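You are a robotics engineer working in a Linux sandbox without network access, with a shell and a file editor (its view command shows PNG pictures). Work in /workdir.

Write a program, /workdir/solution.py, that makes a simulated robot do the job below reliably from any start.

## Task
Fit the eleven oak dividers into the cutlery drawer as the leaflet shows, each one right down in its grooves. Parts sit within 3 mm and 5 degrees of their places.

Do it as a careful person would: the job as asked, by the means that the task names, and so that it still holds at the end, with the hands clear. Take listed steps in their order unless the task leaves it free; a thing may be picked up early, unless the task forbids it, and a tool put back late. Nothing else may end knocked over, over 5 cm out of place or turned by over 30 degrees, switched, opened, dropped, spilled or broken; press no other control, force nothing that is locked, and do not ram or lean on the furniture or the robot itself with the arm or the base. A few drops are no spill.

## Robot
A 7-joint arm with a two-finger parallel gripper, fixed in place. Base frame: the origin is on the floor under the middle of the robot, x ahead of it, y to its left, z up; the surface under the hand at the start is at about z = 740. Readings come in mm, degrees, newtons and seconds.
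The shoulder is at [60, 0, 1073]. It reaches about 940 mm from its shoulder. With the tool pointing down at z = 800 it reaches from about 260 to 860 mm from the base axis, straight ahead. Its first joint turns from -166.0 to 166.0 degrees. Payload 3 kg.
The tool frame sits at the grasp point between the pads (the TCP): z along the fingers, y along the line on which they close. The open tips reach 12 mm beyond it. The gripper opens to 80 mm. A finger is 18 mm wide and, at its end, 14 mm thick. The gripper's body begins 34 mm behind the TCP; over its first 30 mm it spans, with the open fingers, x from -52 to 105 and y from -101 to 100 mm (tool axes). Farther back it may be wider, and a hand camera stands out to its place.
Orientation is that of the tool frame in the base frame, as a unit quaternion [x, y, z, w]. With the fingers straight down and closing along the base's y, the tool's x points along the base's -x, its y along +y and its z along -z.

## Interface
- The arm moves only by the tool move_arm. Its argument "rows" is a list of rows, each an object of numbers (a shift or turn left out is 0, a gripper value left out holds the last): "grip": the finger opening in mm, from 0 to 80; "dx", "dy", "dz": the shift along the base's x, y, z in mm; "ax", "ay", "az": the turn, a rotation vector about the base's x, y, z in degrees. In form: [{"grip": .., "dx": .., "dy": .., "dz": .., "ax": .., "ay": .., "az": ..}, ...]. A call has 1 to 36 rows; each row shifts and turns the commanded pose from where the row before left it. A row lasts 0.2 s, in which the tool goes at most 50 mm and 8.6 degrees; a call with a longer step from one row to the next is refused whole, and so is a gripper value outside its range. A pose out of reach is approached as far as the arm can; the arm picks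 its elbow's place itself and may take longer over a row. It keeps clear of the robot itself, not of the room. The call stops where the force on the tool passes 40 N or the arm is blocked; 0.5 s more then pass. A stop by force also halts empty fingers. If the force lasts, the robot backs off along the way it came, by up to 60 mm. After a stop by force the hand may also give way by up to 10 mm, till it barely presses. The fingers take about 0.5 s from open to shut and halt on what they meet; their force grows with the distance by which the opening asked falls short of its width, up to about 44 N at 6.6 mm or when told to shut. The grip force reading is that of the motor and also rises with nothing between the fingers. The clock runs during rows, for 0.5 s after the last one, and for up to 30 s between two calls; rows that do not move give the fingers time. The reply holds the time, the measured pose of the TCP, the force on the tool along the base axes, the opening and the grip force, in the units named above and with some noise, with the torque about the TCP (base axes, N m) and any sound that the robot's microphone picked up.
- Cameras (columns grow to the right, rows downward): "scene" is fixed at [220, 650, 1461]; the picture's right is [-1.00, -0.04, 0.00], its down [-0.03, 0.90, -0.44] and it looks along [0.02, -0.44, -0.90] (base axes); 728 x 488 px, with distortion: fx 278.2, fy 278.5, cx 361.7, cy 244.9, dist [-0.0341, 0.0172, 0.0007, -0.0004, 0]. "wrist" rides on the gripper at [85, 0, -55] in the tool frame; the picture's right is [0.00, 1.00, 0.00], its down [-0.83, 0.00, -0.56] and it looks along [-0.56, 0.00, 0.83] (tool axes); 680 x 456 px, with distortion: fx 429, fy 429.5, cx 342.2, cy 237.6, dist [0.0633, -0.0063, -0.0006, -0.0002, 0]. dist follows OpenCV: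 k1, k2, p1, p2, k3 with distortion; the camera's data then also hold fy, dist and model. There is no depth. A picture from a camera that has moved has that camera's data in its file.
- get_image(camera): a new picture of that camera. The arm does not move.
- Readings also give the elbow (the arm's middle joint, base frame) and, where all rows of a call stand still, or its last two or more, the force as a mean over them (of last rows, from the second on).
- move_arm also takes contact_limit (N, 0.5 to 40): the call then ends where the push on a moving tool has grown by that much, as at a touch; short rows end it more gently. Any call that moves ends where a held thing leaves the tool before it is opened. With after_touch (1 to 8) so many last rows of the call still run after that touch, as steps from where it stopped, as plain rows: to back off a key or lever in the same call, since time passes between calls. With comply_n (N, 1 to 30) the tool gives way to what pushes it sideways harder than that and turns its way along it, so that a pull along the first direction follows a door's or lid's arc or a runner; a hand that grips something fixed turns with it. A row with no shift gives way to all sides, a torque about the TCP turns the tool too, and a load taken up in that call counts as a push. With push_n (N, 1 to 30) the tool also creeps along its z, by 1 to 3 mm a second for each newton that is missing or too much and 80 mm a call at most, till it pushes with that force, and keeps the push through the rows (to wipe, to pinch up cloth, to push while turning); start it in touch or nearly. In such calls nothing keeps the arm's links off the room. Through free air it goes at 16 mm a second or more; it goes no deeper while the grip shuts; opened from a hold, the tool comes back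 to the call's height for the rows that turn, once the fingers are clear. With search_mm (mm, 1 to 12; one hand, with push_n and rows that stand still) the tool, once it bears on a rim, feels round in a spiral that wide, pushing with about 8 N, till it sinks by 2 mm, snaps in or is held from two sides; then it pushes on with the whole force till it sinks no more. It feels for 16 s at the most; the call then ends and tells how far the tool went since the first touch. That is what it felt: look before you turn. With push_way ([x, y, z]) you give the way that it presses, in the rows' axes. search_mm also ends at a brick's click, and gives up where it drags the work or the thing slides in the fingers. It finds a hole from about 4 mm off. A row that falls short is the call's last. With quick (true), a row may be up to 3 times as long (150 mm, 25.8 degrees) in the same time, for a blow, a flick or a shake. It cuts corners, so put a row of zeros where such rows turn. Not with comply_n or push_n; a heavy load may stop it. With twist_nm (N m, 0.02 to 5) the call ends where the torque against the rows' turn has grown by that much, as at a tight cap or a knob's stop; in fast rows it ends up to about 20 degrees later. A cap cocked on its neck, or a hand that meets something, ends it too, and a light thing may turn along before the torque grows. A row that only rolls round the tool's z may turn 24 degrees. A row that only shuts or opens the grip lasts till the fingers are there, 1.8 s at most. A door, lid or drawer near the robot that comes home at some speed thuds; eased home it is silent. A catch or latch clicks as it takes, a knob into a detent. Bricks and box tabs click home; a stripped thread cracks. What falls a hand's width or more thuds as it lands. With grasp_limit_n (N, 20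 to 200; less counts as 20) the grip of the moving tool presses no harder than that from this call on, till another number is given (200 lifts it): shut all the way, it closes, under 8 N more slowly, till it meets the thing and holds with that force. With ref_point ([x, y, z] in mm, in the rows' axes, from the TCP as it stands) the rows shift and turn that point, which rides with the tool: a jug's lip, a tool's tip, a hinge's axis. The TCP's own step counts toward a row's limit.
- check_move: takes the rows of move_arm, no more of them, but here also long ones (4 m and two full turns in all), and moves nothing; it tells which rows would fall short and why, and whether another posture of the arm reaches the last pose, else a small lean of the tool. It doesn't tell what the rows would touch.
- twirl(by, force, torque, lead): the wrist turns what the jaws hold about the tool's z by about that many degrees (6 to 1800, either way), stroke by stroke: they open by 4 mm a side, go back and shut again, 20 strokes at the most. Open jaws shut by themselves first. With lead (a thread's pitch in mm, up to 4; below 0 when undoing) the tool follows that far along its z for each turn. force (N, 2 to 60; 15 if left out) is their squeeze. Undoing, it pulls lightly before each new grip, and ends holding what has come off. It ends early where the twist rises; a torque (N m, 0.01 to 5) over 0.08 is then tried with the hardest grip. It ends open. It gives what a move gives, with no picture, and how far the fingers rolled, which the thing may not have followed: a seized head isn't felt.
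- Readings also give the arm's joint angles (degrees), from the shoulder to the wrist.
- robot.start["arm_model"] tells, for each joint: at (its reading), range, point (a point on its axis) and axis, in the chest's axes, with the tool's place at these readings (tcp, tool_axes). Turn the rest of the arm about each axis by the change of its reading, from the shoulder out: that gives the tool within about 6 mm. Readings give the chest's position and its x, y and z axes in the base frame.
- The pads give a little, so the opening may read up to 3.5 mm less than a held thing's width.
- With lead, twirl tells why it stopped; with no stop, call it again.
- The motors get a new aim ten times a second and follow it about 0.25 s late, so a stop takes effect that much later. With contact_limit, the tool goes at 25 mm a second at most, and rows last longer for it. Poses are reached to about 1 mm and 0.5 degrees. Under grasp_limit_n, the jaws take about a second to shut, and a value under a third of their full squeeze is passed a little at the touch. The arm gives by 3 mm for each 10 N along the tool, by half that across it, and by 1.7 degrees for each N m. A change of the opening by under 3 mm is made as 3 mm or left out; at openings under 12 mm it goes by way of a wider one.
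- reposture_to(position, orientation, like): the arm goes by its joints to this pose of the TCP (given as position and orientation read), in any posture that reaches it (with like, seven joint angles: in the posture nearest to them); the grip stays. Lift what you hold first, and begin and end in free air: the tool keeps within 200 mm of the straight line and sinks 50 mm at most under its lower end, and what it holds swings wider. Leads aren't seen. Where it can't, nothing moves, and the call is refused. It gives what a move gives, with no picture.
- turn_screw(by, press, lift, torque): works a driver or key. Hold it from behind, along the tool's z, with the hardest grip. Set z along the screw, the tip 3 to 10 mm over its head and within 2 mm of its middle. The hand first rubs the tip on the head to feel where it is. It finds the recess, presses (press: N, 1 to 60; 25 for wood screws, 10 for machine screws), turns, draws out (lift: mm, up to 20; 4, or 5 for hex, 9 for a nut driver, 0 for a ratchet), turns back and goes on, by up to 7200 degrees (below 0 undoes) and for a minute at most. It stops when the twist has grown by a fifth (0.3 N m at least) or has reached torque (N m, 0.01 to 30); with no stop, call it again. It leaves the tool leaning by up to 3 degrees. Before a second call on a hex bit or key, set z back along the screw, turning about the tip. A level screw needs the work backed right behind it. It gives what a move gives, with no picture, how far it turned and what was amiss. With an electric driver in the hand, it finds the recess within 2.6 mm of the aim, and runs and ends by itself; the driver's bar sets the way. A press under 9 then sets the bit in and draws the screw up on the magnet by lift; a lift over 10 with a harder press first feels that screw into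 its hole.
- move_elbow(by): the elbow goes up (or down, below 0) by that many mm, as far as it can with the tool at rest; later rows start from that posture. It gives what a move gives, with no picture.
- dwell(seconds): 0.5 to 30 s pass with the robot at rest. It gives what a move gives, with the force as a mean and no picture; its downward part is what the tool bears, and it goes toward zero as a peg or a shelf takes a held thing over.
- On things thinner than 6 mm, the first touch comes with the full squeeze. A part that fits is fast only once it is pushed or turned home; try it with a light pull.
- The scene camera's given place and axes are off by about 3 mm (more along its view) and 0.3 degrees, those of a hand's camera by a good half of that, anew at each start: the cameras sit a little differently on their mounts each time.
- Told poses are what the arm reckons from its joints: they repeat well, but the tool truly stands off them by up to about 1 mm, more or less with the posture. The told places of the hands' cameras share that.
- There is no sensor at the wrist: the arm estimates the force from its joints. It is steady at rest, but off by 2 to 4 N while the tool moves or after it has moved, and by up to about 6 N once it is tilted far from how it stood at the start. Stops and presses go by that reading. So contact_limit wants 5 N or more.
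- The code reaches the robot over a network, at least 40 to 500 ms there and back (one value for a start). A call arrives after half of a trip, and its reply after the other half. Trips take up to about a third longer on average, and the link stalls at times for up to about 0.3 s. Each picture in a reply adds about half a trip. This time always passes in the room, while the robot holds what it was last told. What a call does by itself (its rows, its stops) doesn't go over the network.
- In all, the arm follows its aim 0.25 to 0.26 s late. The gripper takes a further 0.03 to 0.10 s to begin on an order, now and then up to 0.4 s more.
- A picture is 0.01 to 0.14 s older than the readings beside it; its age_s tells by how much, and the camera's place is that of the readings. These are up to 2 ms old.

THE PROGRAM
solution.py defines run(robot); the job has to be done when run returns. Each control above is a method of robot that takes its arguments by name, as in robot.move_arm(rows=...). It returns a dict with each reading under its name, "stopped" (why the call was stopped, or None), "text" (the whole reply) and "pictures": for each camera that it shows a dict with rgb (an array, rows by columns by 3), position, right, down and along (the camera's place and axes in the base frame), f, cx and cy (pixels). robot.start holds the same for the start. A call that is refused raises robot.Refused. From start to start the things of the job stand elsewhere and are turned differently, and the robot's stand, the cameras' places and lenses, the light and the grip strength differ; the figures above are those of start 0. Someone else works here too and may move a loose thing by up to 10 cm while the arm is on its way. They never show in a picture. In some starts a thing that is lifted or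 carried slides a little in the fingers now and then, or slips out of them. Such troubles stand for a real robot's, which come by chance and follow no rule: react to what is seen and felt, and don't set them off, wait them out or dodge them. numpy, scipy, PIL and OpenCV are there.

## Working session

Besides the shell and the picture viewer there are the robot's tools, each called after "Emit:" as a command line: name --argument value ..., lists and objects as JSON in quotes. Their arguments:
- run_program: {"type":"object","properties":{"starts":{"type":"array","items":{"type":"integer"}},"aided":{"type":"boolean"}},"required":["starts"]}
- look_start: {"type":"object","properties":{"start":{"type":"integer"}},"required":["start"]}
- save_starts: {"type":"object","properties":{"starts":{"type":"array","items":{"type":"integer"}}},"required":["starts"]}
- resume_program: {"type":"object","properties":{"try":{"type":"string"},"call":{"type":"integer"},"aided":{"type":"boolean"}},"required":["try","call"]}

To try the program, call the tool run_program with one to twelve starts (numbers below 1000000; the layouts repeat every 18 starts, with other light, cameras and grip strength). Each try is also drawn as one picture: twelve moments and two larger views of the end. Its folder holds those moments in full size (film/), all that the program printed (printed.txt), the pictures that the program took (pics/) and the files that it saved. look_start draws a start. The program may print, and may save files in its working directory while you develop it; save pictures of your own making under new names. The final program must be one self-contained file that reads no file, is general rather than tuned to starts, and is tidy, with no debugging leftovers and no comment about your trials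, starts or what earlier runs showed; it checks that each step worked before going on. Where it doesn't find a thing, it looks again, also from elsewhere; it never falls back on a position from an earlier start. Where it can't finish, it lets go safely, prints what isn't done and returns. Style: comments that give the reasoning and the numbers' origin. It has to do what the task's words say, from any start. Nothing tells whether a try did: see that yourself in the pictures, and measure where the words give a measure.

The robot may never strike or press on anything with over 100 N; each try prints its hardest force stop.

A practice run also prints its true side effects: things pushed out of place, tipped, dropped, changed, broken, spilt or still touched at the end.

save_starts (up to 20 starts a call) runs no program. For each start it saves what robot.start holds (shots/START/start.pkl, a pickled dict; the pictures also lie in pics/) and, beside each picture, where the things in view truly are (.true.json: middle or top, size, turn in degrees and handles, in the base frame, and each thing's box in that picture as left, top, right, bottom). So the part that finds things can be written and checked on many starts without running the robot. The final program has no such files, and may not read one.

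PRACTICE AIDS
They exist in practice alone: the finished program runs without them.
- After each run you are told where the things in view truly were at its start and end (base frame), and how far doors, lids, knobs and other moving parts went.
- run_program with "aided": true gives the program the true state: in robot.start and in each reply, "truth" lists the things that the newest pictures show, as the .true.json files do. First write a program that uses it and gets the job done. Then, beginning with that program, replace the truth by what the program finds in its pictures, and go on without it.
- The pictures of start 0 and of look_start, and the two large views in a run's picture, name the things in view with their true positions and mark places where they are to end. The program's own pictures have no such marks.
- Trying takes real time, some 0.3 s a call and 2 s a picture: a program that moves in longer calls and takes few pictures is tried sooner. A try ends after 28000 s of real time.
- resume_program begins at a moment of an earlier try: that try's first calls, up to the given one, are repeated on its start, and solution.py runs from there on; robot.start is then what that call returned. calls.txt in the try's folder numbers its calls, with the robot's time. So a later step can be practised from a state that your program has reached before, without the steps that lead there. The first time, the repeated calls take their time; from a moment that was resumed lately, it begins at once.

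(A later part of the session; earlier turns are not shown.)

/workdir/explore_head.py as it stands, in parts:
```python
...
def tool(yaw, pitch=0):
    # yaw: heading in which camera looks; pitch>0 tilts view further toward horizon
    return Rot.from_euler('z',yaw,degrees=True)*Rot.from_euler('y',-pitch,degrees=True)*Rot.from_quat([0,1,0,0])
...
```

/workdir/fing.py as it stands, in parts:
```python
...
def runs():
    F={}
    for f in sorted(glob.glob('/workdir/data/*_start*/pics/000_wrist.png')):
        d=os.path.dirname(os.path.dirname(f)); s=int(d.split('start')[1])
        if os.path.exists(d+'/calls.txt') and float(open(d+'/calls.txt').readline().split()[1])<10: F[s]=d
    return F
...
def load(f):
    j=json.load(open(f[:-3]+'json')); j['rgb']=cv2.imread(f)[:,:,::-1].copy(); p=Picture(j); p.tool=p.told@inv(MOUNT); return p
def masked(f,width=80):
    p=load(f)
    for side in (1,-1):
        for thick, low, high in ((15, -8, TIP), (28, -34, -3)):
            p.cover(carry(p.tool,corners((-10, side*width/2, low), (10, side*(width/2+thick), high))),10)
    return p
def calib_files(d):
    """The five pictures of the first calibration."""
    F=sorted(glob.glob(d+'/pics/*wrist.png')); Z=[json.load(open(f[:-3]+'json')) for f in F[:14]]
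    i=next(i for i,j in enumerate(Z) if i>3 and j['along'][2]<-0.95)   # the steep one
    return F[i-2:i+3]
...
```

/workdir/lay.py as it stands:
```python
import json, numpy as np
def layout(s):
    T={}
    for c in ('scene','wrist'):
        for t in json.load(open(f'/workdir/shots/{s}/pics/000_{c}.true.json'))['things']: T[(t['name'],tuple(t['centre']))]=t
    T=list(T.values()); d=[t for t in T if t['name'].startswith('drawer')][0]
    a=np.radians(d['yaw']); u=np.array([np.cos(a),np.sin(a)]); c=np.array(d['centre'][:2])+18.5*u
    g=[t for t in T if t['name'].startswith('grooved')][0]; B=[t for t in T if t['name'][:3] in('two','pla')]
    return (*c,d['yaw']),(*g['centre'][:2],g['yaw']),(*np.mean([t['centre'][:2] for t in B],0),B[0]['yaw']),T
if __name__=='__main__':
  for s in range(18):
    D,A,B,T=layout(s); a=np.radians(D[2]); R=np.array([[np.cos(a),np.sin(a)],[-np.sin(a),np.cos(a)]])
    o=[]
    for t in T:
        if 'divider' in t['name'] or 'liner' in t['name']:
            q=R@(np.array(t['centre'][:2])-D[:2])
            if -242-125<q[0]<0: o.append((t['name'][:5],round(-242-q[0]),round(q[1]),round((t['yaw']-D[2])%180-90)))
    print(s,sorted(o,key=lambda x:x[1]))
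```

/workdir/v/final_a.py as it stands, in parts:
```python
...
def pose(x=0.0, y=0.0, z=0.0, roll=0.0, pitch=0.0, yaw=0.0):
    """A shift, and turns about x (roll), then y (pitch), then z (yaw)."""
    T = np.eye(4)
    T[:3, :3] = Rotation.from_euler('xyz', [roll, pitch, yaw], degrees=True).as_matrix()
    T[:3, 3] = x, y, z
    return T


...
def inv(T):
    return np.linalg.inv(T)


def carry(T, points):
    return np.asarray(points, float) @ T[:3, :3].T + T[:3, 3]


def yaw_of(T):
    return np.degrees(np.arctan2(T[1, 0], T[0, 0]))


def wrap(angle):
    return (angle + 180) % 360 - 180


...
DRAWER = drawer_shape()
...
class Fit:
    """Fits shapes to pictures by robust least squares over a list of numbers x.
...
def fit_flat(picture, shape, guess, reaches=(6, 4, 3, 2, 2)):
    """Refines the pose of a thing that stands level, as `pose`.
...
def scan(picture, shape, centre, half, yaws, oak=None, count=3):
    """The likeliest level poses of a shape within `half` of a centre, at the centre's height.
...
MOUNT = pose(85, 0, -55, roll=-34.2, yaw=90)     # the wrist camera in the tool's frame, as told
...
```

```bash
cd /workdir && sed -n 470,900p src/c_job.py; cat rp.py mock.py brief.sh
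```

```text
                    grip = Grip(tool, held, width, width + 9 + wider, fit)
                    options.append((cost + abs(roll) + 4 * wider + tilt_of(tool) / 4, grip))

        for flip, turn, pitch in itertools.product(ways_up(kind), (0, 180), range(0, 21, 5)):
            add(pitch / 2 - 100, board @ flip, pose(yaw=turn) @ working_grip(kind, pitch), thickness, True)
        # The opening, and the heights of the TCP over the board's middle. By its width, the tips
        # pass the board's far face or, where it lies flat, stop short of it.
        by_faces, by_width = (thickness, (21, 26)), (HEIGHT, (0, 13 - thickness / 2, 16 - thickness / 2))
        pitches, spots = (0, -12, 12, -25, 25, -40, 40, -55, 55), span(length / 2 - 20, (length - 40) / 12)
        for quarter, (width, heights) in enumerate((by_faces, by_width) * 2):
            side = pose(z=-HEIGHT / 2, roll=90 * quarter)
            for height, turn, pitch, x in itertools.product(heights, (0, 180), pitches, spots):
                cost = 2 * (height - heights[0]) + abs(pitch) / 4 + abs(abs(x) - 60) / 10
                add(cost, board, side @ pose(x, 0, height, pitch=pitch, yaw=turn) @ DOWN, width, False)
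        return [grip for _, grip in sorted(options, key=lambda option: option[0])]

    def rests(self, kind, standing):
        """Poses on the front panel's top, on which a board can be put down to be gripped anew.

        The hand that stands a board up lies on its side with one finger under it, so that end
        of the board juts out beyond the panel, toward the robot.
        """
        (back, _, _), (face, end, top) = FRONT
        turns = ways_up(kind) if standing else [pose(roll=roll) @ pose(z=HEIGHT / 2) for roll in (90, -90)]
        height = HEIGHT if standing else SIZES[kind][1] / 2
        middle = self.drawer.pose @ pose((back + face) / 2, 0, top + height)
        return [middle @ pose(y=self.robot_side() * (end - inset), yaw=yaw) @ turn
                for inset in (100, 45, 30, 18) for yaw in (90, -90) for turn in turns]

    def plan(self, kind, board):
        """A grip on the loose board, and where to put it down unless that grip will do for fitting."""
        arm, clearance = self.arm, self.gauge(self.scene)
        toward_robot = self.drawer.pose[:3, 1] * self.robot_side()
        grips = [grip for grip in self.grips(kind, board) if arm.reaches(grip.tool)
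                 and all(gap(grip.tool @ MOUNT, tool @ MOUNT)[0] > 20 for tool in self.missed)]
        # The fingers have to be free all the way from open to shut.
        hands = {opening: np.concatenate([hand_points(w) for w in np.arange(opening, width + 4, -14)])
                 for opening, width in {(grip.opening, grip.width) for grip in grips}}

        @functools.cache
        def room(i):
            """How far a grip keeps off other things, and its palm and camera off the board."""
            grip = grips[i]
            hand = carry(grip.tool, hands[grip.opening])
            behind = hand[hands[grip.opening][:, 2] < -30]
            own = distances(carry(inv(board), behind), BOARDS[kind].boxes).min() - 2
            return min(clearance(hand), own) if self.off_leaflet(hand) else -1

        def handy(tool, opening):
            upright = tilt_of(tool) < 58 and abs(tool[2, 1]) < 0.1 and arm.reaches(tool)
            sideways = abs(tool[2, 1]) > 0.99 and tool[:3, 0] @ toward_robot > 0.88
            hand = carry(tool, hands[opening])
            return (upright or sideways) and clearance(hand) > 4 and self.off_leaflet(hand)

        # What cannot be stood up at once is first laid flat where the hand is free to choose.
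        for standing, margin in ((True, 2.5), (True, 0.6), (False, 2.5), (False, 0.6)):
            rests = self.rests(kind, standing)
            for i, grip in enumerate(grips):
                if room(i) > margin:
                    if grip.fit:
                        return grip, None
                    for rest in rests:
                        if handy(rest @ inv(grip.held), grip.opening):
                            return grip, rest
        return None, None

    def draw_out(self, kind, board):
        """Drags a board at which the hand cannot get to the nearest place where it can."""
        clearance = self.gauge(self.scene)
        length, thickness = SIZES[kind]
        points, middle = carry(board, BOARDS[kind].points[::3]), carry(board, (0, 0, -HEIGHT / 2))
        grid = itertools.product(span(length / 2, 5), span(thickness / 2, 5), np.linspace(-HEIGHT, 0, 11))
        faces = carry(board, list(grid))
        resting = min(clearance(points + (0, 0, 2)), 0) - 1
        # Drawn off whatever it leans on, it will lie flat at the height of its lowest point.
        flat = pose(*middle[:2], points[:, 2].min() + thickness / 2 + 1, yaw=yaw_of(board))
        lying = flat @ pose(roll=90) @ pose(z=HEIGHT / 2)
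        grips = [flat @ pose(end * (length / 2 - 32), 0, 15 - thickness / 2, pitch=pitch, yaw=turn) @ DOWN
                 for end in (1, -1, 0) for pitch in (0, -25, 25) for turn in (0, 180)]
        tools = []
        for along, across in itertools.product((0, 35, -35, 70, -70), (0, 0.25, -0.25, 0.5, -0.5)):
            spot = carry(flat, (along, across * np.ptp(carry(inv(flat), points)[:, 1]), 0))
            near = faces[np.linalg.norm((faces - spot)[:, :2], axis=1) < 14, 2]
            if len(near):
                # Beside the drawer, the hand only fits if it is about square to it.
                tip = pose(*spot[:2], near.max() - 2, yaw=yaw_of(self.drawer.pose))
                leans = poses_from([0], [0], [0], [0], (0, -10, 10, -22, 22, -35, 35),
                                   np.add.outer((0, 6, -6, 15, -15), (0, 90, 180, 270)).ravel())[0]
                tools += list(tip @ leans @ pose(z=TIP + 3) @ DOWN)

        def free(tool, hand):
            placed = carry(tool, hand)
            return self.arm.reaches(tool, 4) and clearance(placed) > 1.5 and self.off_leaflet(placed)

        def on_table(point):
            """The table's edge is not known, but the table is as deep as the front panel is wide."""
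            x, y, _ = carry(inv(self.drawer.pose), point)
            return y * self.robot_side() < 130 and abs(x) < 500

        def promising(shift):
            there = carry(pose(*shift) @ lying, BOARDS[kind].points[::3])
            return (on_table(middle + shift) and clearance(there) > -0.5 and self.off_leaflet(there)
                    and any(free(pose(*shift) @ grip, opened) for grip in grips))

        shut, opened = hand_points(0), hand_points(HEIGHT + 9)
        tools = [tool for tool in tools if free(tool, shut)]
        steps = sorted(itertools.product(span(195, 15), span(195, 15), [0]), key=np.linalg.norm)[5:]
        for shift in filter(promising, steps @ flat[:3, :3].T):
            end = pose(*shift)
            way = [between(end, np.eye(4), share) for share in np.linspace(0, 1, 16)]
            if all(clearance(carry(T, points) + (0, 0, 2)) > resting for T in way):
                for tool in tools:
                    if on_table(carry(end @ tool, (0, 0, TIP))) and all(free(T @ tool, shut) for T in way):
                        LOG(' DRAW', shift)  # DBG
                        self.travel(pose(z=62) @ tool)
                        self.drag(tool, shift)
                        self.loose = end @ lying
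                        return
        raise Trouble(f'the {kind} lies where the hand cannot get at it')

    def push_out(self, kind, board, stand):
        """Pushes a board that lies between others along its length until one end juts out.

        Dragged under the fingertips, it would take the stand along.
        """
        arm, clearance, shut = self.arm, self.gauge(self.scene), hand_points(0)
        half, middle = SIZES[kind][0] / 2, carry(board, (0, 0, -HEIGHT / 2))
        # Toward the robot if the far end can be reached, since the jutting end is gripped next.
        pitches = 0, -12, 12, -24, 24, -33, -42
        for turn, pitch, yaw in itertools.product((180, 0), pitches, (0, 180, 90, 270)):
            ahead = pose(*middle, yaw=self.outward(board, 0) + turn)
            # The stand's boards end 115 mm from its middle, and the palm needs 7 cm beyond that.
            shift = 185 - half + carry(inv(ahead), stand.pose[:3, 3])[0]
            face = carry(inv(ahead) @ board, [(0, 0, -z) for z in range(5, 50, 5)])
            lean = pose(pitch=-pitch) @ pose(yaw=yaw) @ DOWN
            tips = carry(lean, shut[shut[:, 2] == TIP])
            for across, height in itertools.product((0, 5, -5, 10, -10), (-6, -2, 4, 9)):
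                # The fingertips start 6 mm behind the board and have to cover some of its end face.
                at = np.array([-half - 6 - tips[:, 0].max(), across, height - tips[tips[:, 0].argmax(), 2]])
                if not ((face[:, 2] > height + 1) & (np.abs(face[:, 1] - across) < tips[:, 1].max())).any():
                    continue
                way = [ahead @ pose(*at + (x, 0, 0)) @ lean for x in np.linspace(0, shift + 6, 8)]
                if all(arm.reaches(T, 4) and clearance(carry(T, shut)) > 2 and self.off_leaflet(carry(T, shut))
                       for T in way):
                    LOG(' PUSH', shift, turn, pitch, across, height, yaw)  # DBG
                    self.travel(pose(z=62) @ way[0])
                    arm.grip(0)
                    if arm.move(way[0], step=5, contact_limit=10):
                        arm.move(way[-1], step=4, contact_limit=10)
                    arm.move(pose(*-6 * ahead[:3, 0]) @ arm.aim, pose(z=62) @ arm.aim, step=8)
                    self.loose = pose(*shift * ahead[:3, 0]) @ board
                    return
        raise Trouble(f'the {kind} lies in its stand where the hand cannot get at it')

    def put_down(self, rest, opening):
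        """Lowers the held board to a pose until it is borne, lets go and draws the fingers back."""
        arm, tool = self.arm, rest @ inv(self.held)
        self.travel(pose(z=60) @ tool)
        arm.move(pose(z=8) @ tool, step=10)
        arm.move(pose(z=-1.5) @ tool, step=1.5, contact_limit=8)
        arm.grip(opening)
        self.loose, self.kind = arm.tool @ self.held, None
        arm.move(arm.aim @ pose(z=-45), step=6)

    def set_aside(self):
        """Stands the held board on the front panel."""
        rests = self.rests(self.kind, True)[:2 * len(ways_up(self.kind))]
        self.put_down(min(rests, key=lambda rest: gap(rest @ inv(self.held), self.arm.aim)[1]), OPENING)

    def retrieve(self, place):
        """One step toward having the loose board in a working grip. True if it is in its place."""
        arm, kind = self.arm, place.kind
        self.loose = board = self.seek(kind)
        off = carry(inv(self.drawer.pose @ place.pose) @ board, corners((-100, 0, -HEIGHT), (100, 0, 0)))
        if np.abs(off[:, 1]).max() < 2.5 and off[:, 2].max() < 12 and self.press_home(place):
            return True
        grip, rest = self.plan(kind, board)
        if grip is None:
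            # With its middle between the combs of a stand, it rests on the stand alone.
            middle = board @ pose(z=-HEIGHT / 2)
            stand = min(self.stands, key=lambda stand: gap(stand.pose, middle)[0])
            if (np.abs(inv(stand.pose) @ middle)[:2, 3] < (55, 95)).all():
                self.push_out(kind, board, stand)
            else:
                self.draw_out(kind, board)
            return False
        LOG(' plan', grip.width, grip.fit, parts_of(inv(grip.held) @ DOWN), 'tilt', tilt_of(grip.tool), 'rest', rest is not None and (parts_of(inv(self.drawer.pose) @ rest), tilt_of(rest @ inv(grip.held))))  # DBG
        self.travel(grip.tool @ pose(z=-70))
        arm.grip(grip.opening)
        if not self.seize(grip.tool, grip.width):
            self.missed.append(grip.tool)
            return False
        self.kind, self.held, self.missed = kind, grip.held, []
        self.lift()
        if rest is None:
            self.loose = None
        else:
            self.put_down(rest, grip.opening)
        return False

    # ------------------------------------------------------------ fitting a board

    def lift(self):
        """Draws the board up slowly, as it may still stick between things."""
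        self.arm.move(pose(z=25) @ self.arm.aim, step=5)

    def way_round(self, place):
        """The place's pose in the drawer, turned end for end where that suits the hand better."""
        clearance = self.gauge([self.drawer])

        def cost(T):
            tool = self.drawer.pose @ T @ inv(self.held)
            cramped = clearance(carry(pose(z=20) @ tool, hand_points(OPENING))) < 1
            return not self.arm.reaches(tool), cramped, abs(self.arm.wrist_for(tool) + 45)

        turns = (0,) if place.kind == 'end liner' else (0, 180)
        return min((place.pose @ pose(yaw=turn) for turn in turns), key=cost)

    def hover(self, place):
        """Measures the drawer and the held board anew. Gives the grooves, or None if that fails."""
        arm, kind = self.arm, place.kind
        for aside in (0, 18, -18, 0):
            seat = self.way_round(place)
            x, y = seat[:2, 3]

            def over(x):
                """The tool's pose with the board over that x of the drawer, and the way it looks."""
                board = self.drawer.pose @ pose(x - seat[0, 3]) @ seat @ pose(y=aside)
                tool = raised(board @ inv(self.held), CRUISE)
                return tool, pose(*board[:3, 3], yaw=heading_of(tool))

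            tool, middle = over(np.clip(x, -140, 140))
            self.travel(arm.aimed(tool, carry(middle, (-30, 0, 0))))
            if not self.follow(self.drawer, self.look()):
                self.find(self.drawer)
                continue
            # Then with the pale floor behind all of the board's end, from 30 mm inside the nearer wall.
            tool, middle = over(np.clip(x, -140, 140) if kind in CROSSWISE else FRONT_BAY)
            lower_edge = carry(tool @ self.held, (np.sign(self.held[0, 0]) * SIZES[kind][0] / 2, 0, -HEIGHT))
            self.travel(arm.aimed(tool, carry(middle, (-77, 0, -HEIGHT)), lower_edge))
            fit = fit_held(arm.look(), kind, self.held)
            g = grip_on(self.held)  # DBG
            LOG('  held', parts_of(inv(self.held @ g) @ fit.pose @ g), 'sup', fit.support_along(0), fit.support_along(1), fit.support_along(2))  # DBG
            if fit.support_along(0)[0] > 0.7 and fit.support > 0.75:
                self.held, self.crease = fit.pose, fit.crease
                return Grooves(kind, self.drawer.pose, seat, self.held, arm.shoulder)
        return None

    def where(self, grooves, label):  # DBG
        g, arm = grooves, self.arm  # DBG
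        length, thickness = SIZES[self.kind]  # DBG
        B = inv(g.mouth) @ arm.tool @ self.held  # DBG
        p = carry(B, [(e * length / 2, g.side * thickness / 2, -HEIGHT) for e in (g.end, -g.end)])  # DBG
        LOG('   at', label, 'along', g.end * p[0, 0] - length / 2, 'across', g.side * p[:, 1] - thickness / 2 + p[:, 2] * np.tan(np.radians(g.side * parts_of(B)[3])), 'depth', -p[:, 2], 'F', arm.force @ g.mouth[:3, :3] * [g.end, g.side, 1], 'M', np.array(arm.reply['moment']) @ g.mouth[:3, :3])  # DBG

    def steer(self, grooves, *stages, **options):
        return self.arm.move(*(grooves.board(*stage) @ inv(self.held) for stage in stages), **options)

    def depths(self, grooves):
        """How deep the two ends are in the grooves. An end that is caught pivots the board."""
        picture = self.arm.look()
        crease = crease_row(picture, self.kind, self.held)
        LOG('   crease', crease - self.crease)  # DBG
        # The light moves the crease by up to 4 rows, which is one degree.
        if abs(crease - self.crease) > 4:
            self.held, self.crease = pivoted(picture, self.kind, self.held, crease - self.crease), crease
        LOG('   depths', grooves.depths(self.arm.tool @ self.held))  # DBG
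        return grooves.depths(self.arm.tool @ self.held)

    def enter(self, grooves):
        """Feels the board 14 mm into its grooves. True if both ends have gone in.

        Leant over, the board shows the grooves only a corner, which finds them from 2 mm off.
        Each stage starts to one side of the aim and goes past it, so that a wall stops the board
        whatever the arm's error; the arm and the pads give way by the rest.
        """
        # At this depth the leant board takes up all but 2.4 mm of the groove's width.
        dip = (SIZES[self.kind][1] - 1.6) * np.tan(np.radians(LEAN)) + 0.5
        self.travel(raised(grooves.board(-1.3, -1.3, -25, 6, 5.5) @ inv(self.held), self.arm.aim[2, 3]))
        if not self.steer(grooves, (-1.3, -1.3, -25, 6, 5.5), (-1.3, -1.3, -4, LEAN, 5.5), step=20, turn=4):
            return False
        self.where(grooves, 'above')  # DBG
        stages = [(-1.3, -1.3, dip, LEAN, 5.5),      # the leading corner dips into its groove
                  (1.6, -1.3, dip, LEAN, 5.5),       # and goes along to the groove's bottom,
                  (1.6, -1.3, dip, LEAN, -3),        # which lets the other end down into its own
                  (1.0, 2.2, dip, LEAN, -3),         # both ends go across to the grooves' sides
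                  (0.6, 2.0, 5.5, 0, -2),            # and about those the board is stood up
                  (0.3, 0.5, 14, 0)]
        for stage in stages:
            if not self.steer(grooves, stage, step=1.5, turn=2.5, contact_limit=20):
                self.where(grooves, stages.index(stage))  # DBG
                return False
            self.where(grooves, stages.index(stage))  # DBG
        return self.depths(grooves).min() > 4

    def lower(self, grooves):
        """Takes the board down until the fingertips are at the grooves' mouth. True if it followed."""
        # At the front, the finger widens 16 mm above its tip and only so far fits beside the panel.
        stop = self.drawer.pose[2, 3] + FRONT[1][2] - 16 if grooves.at_front else grooves.mouth[2, 3] + 2
        tips = carry(grooves.board(0, 0, 0) @ inv(self.held), corners((-9, 0, TIP), (9, 0, TIP)))
        deepest = tips[:, 2].min() - stop
        if grooves.at_front:
            self.steer(grooves, (0.3, 0.5, deepest, 2), step=3, contact_limit=12)
            self.where(grooves, 'down')  # DBG
            return True
        # Halfway down, a two-slot divider's slots have to pass the bottoms of the three-slot ones.
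        for depth, step in ((HEIGHT / 2 - 4, 3), (deepest, 1.5)):
            for _ in range(3):
                went = self.steer(grooves, (0.3, 0.5, depth), step=step, contact_limit=9)
                self.where(grooves, 'down')  # DBG
                if went:
                    break
                reached = grooves.depths(self.arm.tool @ self.held).mean() + 1.2
                ring = [(0.3 + 1.8 * np.cos(a), 0.3 + 1.8 * np.sin(a), reached)
                        for a in np.radians(np.arange(45, 406, 90))]
                self.steer(grooves, *ring, (0.5, 0.4, reached), step=1.2, contact_limit=20)
                self.where(grooves, 'wiggled')  # DBG
        return self.depths(grooves).min() > 18

    def press(self, place, along):
        """Presses on a board with the shut fingers. Gives how far its top stands proud there."""
        arm = self.arm
        spot = self.drawer.pose @ place.pose @ pose(along)
        turn = min((0, 180), key=lambda turn: abs(wrap(yaw_of(spot) + turn - heading_of(arm.aim))))
        if place.kind == 'end liner':
            # Leant inward, the fingers miss the drawer's end, which is 6 mm higher.
            spot = spot @ pose(y=8, roll=-10)
        tool = spot @ pose(z=TIP, yaw=turn) @ DOWN
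        touched = self.touch(tool)
        proud = arm.tool[2, 3] - tool[2, 3]
        LOG(' press', along, proud, touched, arm.force)  # DBG
        arm.move(raised(arm.aim, max(tool[2, 3] + 62, arm.aim[2, 3] + 20)), step=12)
        return proud if touched else np.inf

    def press_home(self, place):
        """Presses a board right down. True if the fingers then feel its top at the height due."""
        middle = 28 * (place.kind in CROSSWISE)      # beside the middle slot and what goes into it
        proud = self.press(place, middle)
        if 2 < proud < 24:
            # A board that is cocked in its grooves comes free when its higher end is pressed.
            for end in (1, -1):
                self.press(place, end * (SIZES[place.kind][0] / 2 - 32))
            proud = self.press(place, middle)
        return -4 < proud <= 2

    def insert(self, place):
        """One try at fitting the held board. True if it is right down; else it is held or loose."""
        arm = self.arm
        grooves = self.hover(place)
        if grooves is None:
            # It has shifted too far in the fingers to be measured: it is gripped anew.
            self.set_aside()
            return False
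        if not (self.enter(grooves) and self.lower(grooves)):
            LOG(' RETRY')  # DBG
            arm.move(raised(arm.aim, self.drawer.pose[2, 3] + 75), step=6)
            return False
        arm.grip(15 if grooves.at_front else OPENING)
        self.loose, self.kind = self.drawer.pose @ place.pose, None
        arm.move(pose(z=25) @ arm.aim, step=8)
        return self.press_home(place)

    def fit(self, place):
        """Brings one board from its stand into its place, whatever happens to it on the way."""
        for step in range(18):
            try:
                if step == 0:
                    self.pick(place.kind)
                elif self.insert(place) if self.kind else self.retrieve(place):
                    self.loose = None
                    self.drawer.boards.append(place)
                    return
            except Slipped:
                LOG(' SLIPPED', parts_of(inv(self.drawer.pose) @ self.arm.tool @ self.held))  # DBG
                self.loose, self.kind = self.arm.tool @ self.held, None
                self.arm.grip(OPENING)
        raise Trouble(f'the {place.kind} would not go into its grooves')

    def doubtful(self):
        """The places whose boards do not look right down in them, seen from four sides."""
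        drawer = self.drawer
        self.find(drawer)
        pictures = self.look_round(drawer.pose[:3, 3], self.outward(drawer.pose, 1))
        places = []
        for place in drawer.boards:
            top = TOPS[place.kind]
            top = Shape(top.points, top.along, np.sort(carry(inv(place.pose), drawer.shape().boxes), 1))
            fit = Fit([(picture, top) for picture in pictures],
                      lambda x: [inv(picture.camera) @ drawer.pose @ place.pose @ pose(0, *x[:2], pitch=x[2])
                                 for picture in pictures], (0.5, 3, 1), (5, 4, 3, 2, 2))
            proud = fit.x[1] + abs(np.radians(fit.x[2])) * SIZES[place.kind][0] / 2
            LOG(' final', place.kind, fit.x, proud, fit.support)  # DBG
            if fit.support < 0.5 or proud > 2:
                places.append(place)
        return places

    def run(self):
        self.calibrate()
        for stand in self.stands:
            self.find(stand)
        for place in PLACES:
            LOG('==', place.kind)  # DBG
            self.fit(place)
        for place in self.doubtful():
            if not self.press_home(place):
                raise Trouble(f'one {place.kind} is not right down in its grooves')

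    def withdraw(self):
        """Lets go of a board that is still held, and raises the hand clear of everything."""
        arm = self.arm
        with contextlib.suppress(Trouble, Slipped, arm.robot.Refused):
            if self.kind:
                self.set_aside()
        with contextlib.suppress(Slipped, arm.robot.Refused):
            arm.move(raised(arm.aim, max(arm.aim[2, 3], CRUISE + 40)), step=20)


def run(robot):
    job = Job(robot)
    try:
        job.run()
    except Exception as trouble:     # whatever it was, the hand still has to let go and come clear
        missing = [place.kind for place in PLACES[len(job.drawer.boards):]]
        print(f'Not done: {trouble}. Still to be fitted: {", ".join(missing) or "none"}.')
    job.withdraw()
import sys,glob,pickle; sys.path[:0]=['/workdir']
import importlib,solution; from solution import *
def get(run,n):
    d=(glob.glob(f'/workdir/data/{run}*')+glob.glob(f'/workdir/runs/{run}*'))[0]
    s=pickle.load(open(f'{d}/p{n:03d}.pkl','rb')); F=sorted(glob.glob(d+'/pics/*wrist.png'))
    data=dict(s['data'],rgb=cv2.imread(F[n])[:,:,::-1].copy()); p=Picture(data); p.tool=s['tool']; p.camera=s['camera']
    for side in (1,-1):
        for thick, low, high in ((15, -8, TIP), (28, -34, -3)):
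            p.cover(carry(p.tool,corners((-10, side*s['width']/2, low), (10, side*(s['width']/2+thick), high))),10)
    return p,s
def draw(p,items,scale=2,box=None):
    im=cv2.resize(p.data['rgb'][:,:,::-1],None,fx=scale,fy=scale,interpolation=cv2.INTER_CUBIC)
    for pts,col in items:
        for u in p.project(pts):
            if u[0]>-500: cv2.circle(im,tuple(np.round((u+.5)*scale-.5).astype(int).tolist()),1,col,-1)
    if box: im=im[box[1]*scale:box[3]*scale,box[0]*scale:box[2]*scale]
    return im
from rp import *
import solution,time
from lay import layout
solution.LOG=lambda *a: None
class Fake:
    Refused=Exception
    def __init__(s,start): s.start=pickle.load(open(f'/workdir/shots/{start%18}/start.pkl','rb'))
def job_at(run,n):
    p,s=get(run,n); job=Job(Fake(int(run.split('start')[1])))
    for k in ('kind','held','loose','oak','table'): setattr(job,k,s[k])
    for t,(T,B) in zip([job.drawer]+job.stands,s['things']): t.pose=T; t.boards=[Place(*b) for b in B]
    job.arm.aim=s["aim"]; job.scene=[job.drawer]+job.stands; return job
def job_of(start,done):
    """Layout with `done` boards fitted and the next one taken."""
    job=Job(Fake(start)); D,A,B,T=layout(start)
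    job.drawer.pose=pose(*D[:2],808,yaw=D[2])
    for st,(x,y,a) in zip(job.stands,(A,B)):
        best=None
        for turn in (0,180):
            P=pose(x,y,796,yaw=a+turn)
            e=sum(min(np.hypot(*((P@b.pose)[:2,3]-t['centre'][:2])) for t in T if t['name']==b.kind) for b in st.boards)
            if best is None or e<best[0]: best=(e,P)
        st.pose=best[1]
    for pl in PLACES[:done+1]:
        st=next(s for s in job.stands if any(b.kind==pl.kind for b in s.boards))
        b=min((b for b in st.boards if b.kind==pl.kind),key=lambda b:gap(st.pose@b.pose,job.drawer.pose)[0]); st.boards=[o for o in st.boards if o is not b]; job.src=st.pose@b.pose
    job.drawer.boards=PLACES[:done]; job.scene=[job.drawer]+job.stands; return job
#!/bin/bash
# one line per board
for d in /workdir/data/$1*; do echo "## $(basename $d)"; awk '/PIC/{n=$2} /^==/{printf "\n%s %s:", n, substr($2,1,5)} /DROP/{printf " drop"} /SLIPPED/{printf " SLIP@%s", n} /^ seek/{printf " seek"} /^ plan/{printf " plan%d%s", $2, ($3=="True"?"F":($NF=="90.00)"?"S":"L"))} /RETRY/{printf " RETRY@%s", n} /^ press/{printf " p%.1f", $3} /SHORT/{printf " short@%s", n} /UNWIND/{printf " unw"} /DRAW/{printf " DRAW"} /LEANS/{printf " LEAN"} /^ room/{printf " room%s", $2} /^ find/{printf " FIND"} /stopped/&&!/changed|held thing/{printf " STOP@%s", n} /^ final/{if($(NF-1)>2||$NF<0.6) printf " DOUBT"} END{print ""}' $d/log.txt | paste -sd'|' ; done
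```

```bash
cd /workdir && cat > cal.py <<'EOF'
from fing import *
import pickle,sys
from multiprocessing import Pool
from lay import layout
F=runs()
SH=np.array([60,0,1073.])
def tilted(p,t):
    az=np.degrees(np.arctan2(p.tool[1,3]-SH[1],p.tool[0,3]-SH[0]))
    A=pose(*p.tool[:3,3],yaw=az)
    return A@pose(roll=t[0],pitch=t[1])@inv(A)@p.told
def prep(s):
    d=F[s]; ps=[masked(f) for f in calib_files(d)]
    job=None
    p=ps[0]; eye,al=p.camera[:3,3],p.camera[:3,2]; c=eye+al*(808-eye[2])/al[2]
    found=scan(p,DRAWER,c,130,np.arange(0,180,1.5),None,3)
    fit=max((fit_flat(p,DRAWER,T@pose(yaw=t)) for _,T in found for t in (0,180)),key=lambda f:f.hits.sum())
    return ps,fit.pose
def model(ps,guess,kind,k=1):
    sp=np.r_[np.array([3,3,3,.4,.4,.4])*k,10,10,2,2,np.array([.3,.3])*k if kind else [1e-3,1e-3]]
    def parts(x):
        C=pose(*x[:6]); D=guess@pose(*x[6:9],yaw=x[9])
        if kind==1: D=D@pose(roll=x[10],pitch=x[11])
        return C,D,[(tilted(p,x[10:]) if kind==2 else p.told)@C for p in ps]
    def poses(x):
        C,D,cams=parts(x); return [inv(c)@D for c in cams]
    fit=Fit([(p,DRAWER) for p in ps],poses,sp,(9,7,5,4,3,2,2))
    C,D,cams=parts(fit.x); S=[]
    for p,c in zip(ps,cams):
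        p.camera=c; S.append(fit_flat(p,DRAWER,D).x)
    return fit.x,D,fit.support,np.array(S)
def one(s):
    ps,g=prep(s)
    return s,g,{(kind,k):model(ps,g,kind,k) for kind,k in ((0,1),(1,1),(2,1),(2,.15),(0,.15))}
if __name__=='__main__':
    cv2.setNumThreads(1)
    with Pool(4) as P: R=P.map(one,sorted(F))
    pickle.dump(R,open('v/cal.pkl','wb'))
    np.set_printoptions(precision=2,suppress=True,linewidth=200)
    q,C=pickle.load(open('v/fing.pkl','rb'))
    for m in R[0][2]:
        X=np.array([r[2][m][0] for r in R]); print(m,'mean',X.mean(0)[[0,1,2,3,4,5,10,11]],'sd',X.std(0)[[0,1,2,3,4,5,10,11]])
        print('   support',np.mean([r[2][m][2] for r in R]),'singles max',np.sort([np.abs(r[2][m][3]).max() for r in R])[[5,14,-4,-3,-2,-1]],'z',np.array([r[2][m][1][2,3] for r in R]).mean(),np.array([r[2][m][1][2,3] for r in R]).std())
        pt=carry(inv(MOUNT),[(9,49,9),(9,-49,9)])
        d=np.array([(carry(inv(pose(*r[2][m][0][:6])),pt)-carry(inv(C[r[0]]),pt)).mean(0) for r in R]); print('   at fingers mean',d.mean(0),'sd',d.std(0),'max',np.abs(d-d.mean(0)).max(0))
    for r in R:
        if r[0] in (114,120): 
            for m,v in r[2].items(): print(r[0],m,v[0],round(v[2],2),np.abs(v[3]).max())
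EOF
nproc; time OMP_NUM_THREADS=1 python cal.py
```

```text
2
(0, 1) mean [ 0.18  0.64 -0.98  0.02 -0.01  0.03  0.    0.  ] sd [1.42 1.35 2.18 0.11 0.21 0.18 0.   0.  ]
   support 0.9590146824876767 singles max [0.26 0.34 0.89 1.   1.07 1.1 ] z 806.868308725658 0.5584130738658628
   at fingers mean [-0.33  0.14  0.54] sd [0.73 0.46 0.65] max [2.98 1.17 1.55]
(1, 1) mean [ 0.2   0.23 -1.09 -0.04 -0.02  0.06  0.08 -0.  ] sd [1.31 1.26 2.21 0.1  0.18 0.27 0.11 0.14]
   support 0.9637487303251839 singles max [0.19 0.29 0.44 0.5  0.77 0.91] z 806.8656473331584 0.5271808369540812
   at fingers mean [-0.34  0.46  0.68] sd [0.55 0.55 0.65] max [1.84 1.4  1.51]
(2, 1) mean [ 0.19  0.58 -1.09  0.   -0.01  0.03 -0.    0.04] sd [1.32 1.28 2.2  0.1  0.18 0.2  0.09 0.08]
   support 0.963714359706212 singles max [0.17 0.26 0.43 0.45 0.74 1.23] z 806.9049567662764 0.5491207855695887
   at fingers mean [-0.34  0.17  0.66] sd [0.55 0.47 0.69] max [1.8  1.17 1.7 ]
(2, 0.15) mean [ 0.12  0.47 -0.96 -0.   -0.    0.02 -0.    0.03] sd [0.92 1.09 2.03 0.09 0.11 0.12 0.08 0.06]
   support 0.9618093617331073 singles max [0.19 0.27 0.52 0.57 0.81 1.17] z 806.8058737276194 0.5454767137346714
   at fingers mean [-0.29  0.27  0.53] sd [0.32 0.51 0.74] max [0.91 1.21 1.87]
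(0, 0.15) mean [ 0.15  0.51 -0.87  0.01 -0.01  0.01  0.    0.  ] sd [0.9  1.08 2.01 0.1  0.11 0.1  0.   0.  ]
   support 0.9565125902697829 singles max [0.26 0.34 0.84 0.95 1.13 1.3 ] z 806.7720239377926 0.544987591981963
   at fingers mean [-0.32  0.25  0.43] sd [0.36 0.52 0.72] max [0.95 1.22 1.75]
114 (0, 1) [ 0.23  1.78 -2.58 -0.02 -0.25  0.06  1.91 -0.07  3.18 -0.16  0.    0.  ] 0.98 0.39348491011765635
114 (1, 1) [-0.21  1.62 -2.52 -0.05 -0.19  0.23  2.11 -0.06  3.12 -0.26  0.01  0.18] 0.98 0.2638007780831402
114 (2, 1) [-0.39  1.58 -2.53 -0.06 -0.19  0.1   2.77 -0.19  3.08 -0.15 -0.13  0.01] 0.98 0.23034303780699428
114 (2, 0.15) [-0.59  1.32 -2.29 -0.07 -0.15  0.05  2.63 -0.16  2.87 -0.09 -0.11 -0.  ] 0.98 0.2555670213499223
114 (0, 0.15) [-0.26  1.36 -2.3  -0.06 -0.18  0.02  1.81 -0.11  2.89 -0.1   0.    0.  ] 0.98 0.3713745427114038
120 (0, 1) [-4.65 -4.37 -3.67 -0.06  0.78 -0.53 -1.01 -5.48  1.04  0.75  0.    0.  ] 0.84 1.0685450516865471
120 (1, 1) [-3.41 -4.1  -4.19 -0.05  0.59 -0.98 -1.63 -5.57  1.44  1.02  0.1  -0.59] 0.9 0.3414898511697853
120 (2, 1) [-3.2  -3.82 -4.19 -0.02  0.61 -0.59 -3.55 -5.71  1.53  0.69  0.38  0.06] 0.91 0.428288698161849
120 (2, 0.15) [-1.16 -3.37 -4.03  0.04  0.28 -0.28 -2.86 -5.34  1.49  0.3   0.32  0.02] 0.89 0.571773235448242
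120 (0, 0.15) [-1.05 -3.33 -3.51  0.02  0.2  -0.22  0.05 -4.93  1.16  0.28  0.    0.  ] 0.8 0.953543816020788
real	0m34.824s
user	1m4.339s
sys	0m0.886s
```

```bash
cd /workdir && cat > cal2.py <<'EOF'
from cal import *
R0={r[0]:r[1] for r in pickle.load(open('v/cal.pkl','rb'))}
SP=[(.5,.5,.9,.05,.05,.05,.05),(.8,.8,1.4,.07,.07,.07,.07),(.6,.6,1.2,.03,.03,.03,.05),(1,1,2,.05,.05,.05,.1),(1,1,2,.1,.1,.1,.1),(1,1,2,.02,.02,.02,.1)]
def model(ps,guess,sp):
    sp=np.r_[sp[:6],10,10,2,2,sp[6],sp[6]]
    def parts(x):
        C=pose(*x[:6]); D=guess@pose(*x[6:9],yaw=x[9])
        return C,D,[tilted(p,x[10:])@C for p in ps]
    def poses(x):
        C,D,cams=parts(x); return [inv(c)@D for c in cams]
    fit=Fit([(p,DRAWER) for p in ps],poses,sp,(9,7,5,4,3,2,2))
    C,D,cams=parts(fit.x); S=[]
    for p,c in zip(ps,cams):
        p.camera=c; S.append(fit_flat(p,DRAWER,D).x)
    return fit.x,D,fit.support,np.array(S)
def one(s):
    ps=[masked(f) for f in calib_files(F[s])]
    return s,R0[s],{sp:model(ps,R0[s],sp) for sp in SP}
if __name__=='__main__':
    cv2.setNumThreads(1)
    with Pool(2) as P: R=P.map(one,sorted(F))
    np.set_printoptions(precision=2,suppress=True,linewidth=200)
    q,C=pickle.load(open('v/fing.pkl','rb'))
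    tr={}
    for r in R:
        D=layout(r[0]%18)[0]; tr[r[0]]=D
    for m in SP:
        X=np.array([r[2][m][0] for r in R]); print(m,'sd',X.std(0)[[0,1,2,3,4,5,10,11]])
        print('   support',round(np.mean([r[2][m][2] for r in R]),3),'singles max',np.sort([np.abs(r[2][m][3]).max() for r in R])[[5,14,-4,-3,-2,-1]])
        pt=carry(inv(MOUNT),[(9,49,9),(9,-49,9)])
        d=np.array([(carry(inv(pose(*r[2][m][0][:6])),pt)-carry(inv(C[r[0]]),pt)).mean(0) for r in R]); print('   at fingers mean',d.mean(0),'sd',d.std(0),'max',np.abs(d-d.mean(0)).max(0))
        e=np.array([np.r_[r[2][m][1][:2,3]-tr[r[0]][:2],r[2][m][1][2,3]-808,wrap(yaw_of(r[2][m][1])-tr[r[0]][2])] for r in R]); print('   truth',np.median(e,0),e.std(0))
        print('   120',[r[2][m][0] for r in R if r[0]==120][0])
    print([(r[0],np.abs(r[2][SP[0]][3]).max(0)) for r in R if np.abs(r[2][SP[0]][3]).max()>.55])
EOF
time OMP_NUM_THREADS=1 python cal2.py
```

```text
(0.5, 0.5, 0.9, 0.05, 0.05, 0.05, 0.05) sd [0.95 1.13 2.16 0.09 0.1  0.1  0.08 0.06]
   support 0.961 singles max [0.19 0.26 0.59 0.72 0.81 1.2 ]
   at fingers mean [-0.3   0.22  0.6 ] sd [0.3  0.49 0.71] max [0.81 1.12 1.77]
   truth [ 0.03  0.02 -1.15 -0.04] [0.61 0.63 0.54 0.3 ]
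   120 [-0.8  -3.28 -4.47  0.04  0.22 -0.21 -2.98 -5.59  1.72  0.21  0.33  0.05]
(0.8, 0.8, 1.4, 0.07, 0.07, 0.07, 0.07) sd [1.08 1.21 2.19 0.09 0.13 0.14 0.09 0.07]
   support 0.963 singles max [0.18 0.26 0.45 0.51 0.8  1.22]
   at fingers mean [-0.31  0.19  0.64] sd [0.35 0.47 0.7 ] max [0.95 1.13 1.73]
   truth [ 0.03  0.01 -1.19 -0.1 ] [0.62 0.6  0.54 0.33]
   120 [-1.62 -3.56 -4.35  0.01  0.36 -0.36 -3.25 -5.65  1.63  0.39  0.36  0.05]
(0.6, 0.6, 1.2, 0.03, 0.03, 0.03, 0.05) sd [1.03 1.21 2.18 0.07 0.06 0.05 0.08 0.06]
   support 0.959 singles max [0.22 0.3  0.8  0.9  0.91 1.18]
   at fingers mean [-0.29  0.21  0.61] sd [0.34 0.49 0.71] max [0.66 1.02 1.75]
   truth [ 0.06  0.06 -1.17 -0.02] [0.61 0.66 0.55 0.29]
   120 [-0.06 -3.45 -4.55  0.02  0.1  -0.06 -2.87 -5.71  1.73  0.02  0.33  0.07]
(1, 1, 2, 0.05, 0.05, 0.05, 0.1) sd [1.07 1.24 2.2  0.09 0.1  0.1  0.09 0.07]
   support 0.962 singles max [0.18 0.27 0.59 0.7  0.77 1.23]
   at fingers mean [-0.31  0.18  0.65] sd [0.31 0.47 0.7 ] max [0.74 1.09 1.72]
   truth [-0.05  0.03 -1.2  -0.05] [0.62 0.61 0.55 0.3 ]
   120 [-0.84 -3.61 -4.48  0.01  0.23 -0.23 -3.28 -5.77  1.65  0.22  0.37  0.07]
(1, 1, 2, 0.1, 0.1, 0.1, 0.1) sd [1.16 1.24 2.2  0.1  0.15 0.16 0.09 0.07]
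   support 0.964 singles max [0.17 0.26 0.39 0.44 0.76 1.23]
   at fingers mean [-0.32  0.18  0.65] sd [0.42 0.47 0.69] max [1.18 1.15 1.71]
   truth [-0.05  0.01 -1.2  -0.12] [0.62 0.58 0.54 0.35]
   120 [-2.27 -3.65 -4.28  0.    0.47 -0.47 -3.4  -5.66  1.59  0.53  0.37  0.05]
(1, 1, 2, 0.02, 0.02, 0.02, 0.1) sd [1.14 1.33 2.2  0.05 0.03 0.03 0.09 0.07]
   support 0.958 singles max [0.23 0.33 0.89 0.98 1.2  1.23]
   at fingers mean [-0.29  0.18  0.64] sd [0.44 0.54 0.71] max [0.76 1.19 1.73]
   truth [-0.02  0.07 -1.17 -0.03] [0.61 0.66 0.57 0.29]
   120 [ 0.31 -3.65 -4.61  0.01  0.04 -0.02 -3.15 -5.87  1.7  -0.04  0.37  0.08]
[(112, array([1.2 , 0.06, 0.41, 0.69])), (117, array([0.59, 0.18, 0.22, 0.04])), (120, array([0.72, 0.09, 0.16, 0.07])), (122, array([0.81, 0.45, 0.21, 0.02]))]
real	0m30.032s
user	0m52.307s
sys	0m0.279s
```

```bash
cd /workdir && cat src/z_dev.py ed.py && grep -n "correction" src/*.py
```

```text
import pickle as _pk
np.set_printoptions(precision=2, suppress=True, linewidth=250)
_N = [0]
def _f(a):
    if isinstance(a, (float, np.floating)): return f'{a:.2f}'
    if isinstance(a, (tuple, list)): return '(' + ' '.join(_f(b) for b in a) + ')'
    if isinstance(a, np.ndarray): return '[' + ' '.join(f'{b:.2f}' for b in a.ravel()) + ']'
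    return str(a)
def LOG(*a):
    with open('log.txt', 'a') as f: f.write(' '.join(_f(b) for b in a) + '\n')
def KEEP(picture, arm):
    _N[0] += 1
    job = _JOB[0]
    LOG('  PIC', _N[0], 'dtool', difference(arm.tool, picture.tool))
    state = dict(data={k: v for k, v in picture.data.items() if k != 'rgb'}, tool=picture.tool, camera=picture.camera, width=arm.width, kind=job.kind, held=job.held,
                 things=[(t.pose, [(b.kind, b.pose) for b in t.boards]) for t in [job.drawer] + job.stands], loose=job.loose, correction=arm.correction, oak=job.oak, table=job.table, aim=arm.aim)
    _pk.dump(state, open(f'p{_N[0]:03d}.pkl', 'wb'))
_JOB = [None]
_init = Job.__init__
def _new(self, robot):
    _JOB[0] = self; _init(self, robot)
Job.__init__ = _new
def sub(path, pairs):
    s=open('/workdir/src/'+path).read()
    for a,b in pairs:
        assert s.count(a)==1,(a,s.count(a))
        s=s.replace(a,b)
    open('/workdir/src/'+path,'w').write(s)
def block(path, start, end, new):
    s=open('/workdir/src/'+path).read(); i=s.index(start); j=s.index(end,i)
    open('/workdir/src/'+path,'w').write(s[:i]+new+s[j:])
src/b_arm.py:77:        self.correction = np.eye(4)      # from the camera's told pose to its true one
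src/b_arm.py:194:        picture.camera = picture.told @ self.correction
src/c_job.py:174:                picture.camera = picture.told @ self.arm.correction
src/c_job.py:219:                correction, drawer = parts(x)
src/c_job.py:220:                return [inv(picture.told @ correction) @ drawer for picture in pictures]
src/c_job.py:224:            self.arm.correction, self.drawer.pose = parts(fit.x)
src/c_job.py:226:                picture.camera = picture.told @ self.arm.correction
src/c_job.py:236:            self.arm.correction = np.eye(4)
src/z_dev.py:18:                 things=[(t.pose, [(b.kind, b.pose) for b in t.boards]) for t in [job.drawer] + job.stands], loose=job.loose, correction=arm.correction, oak=job.oak, table=job.table, aim=arm.aim)
```

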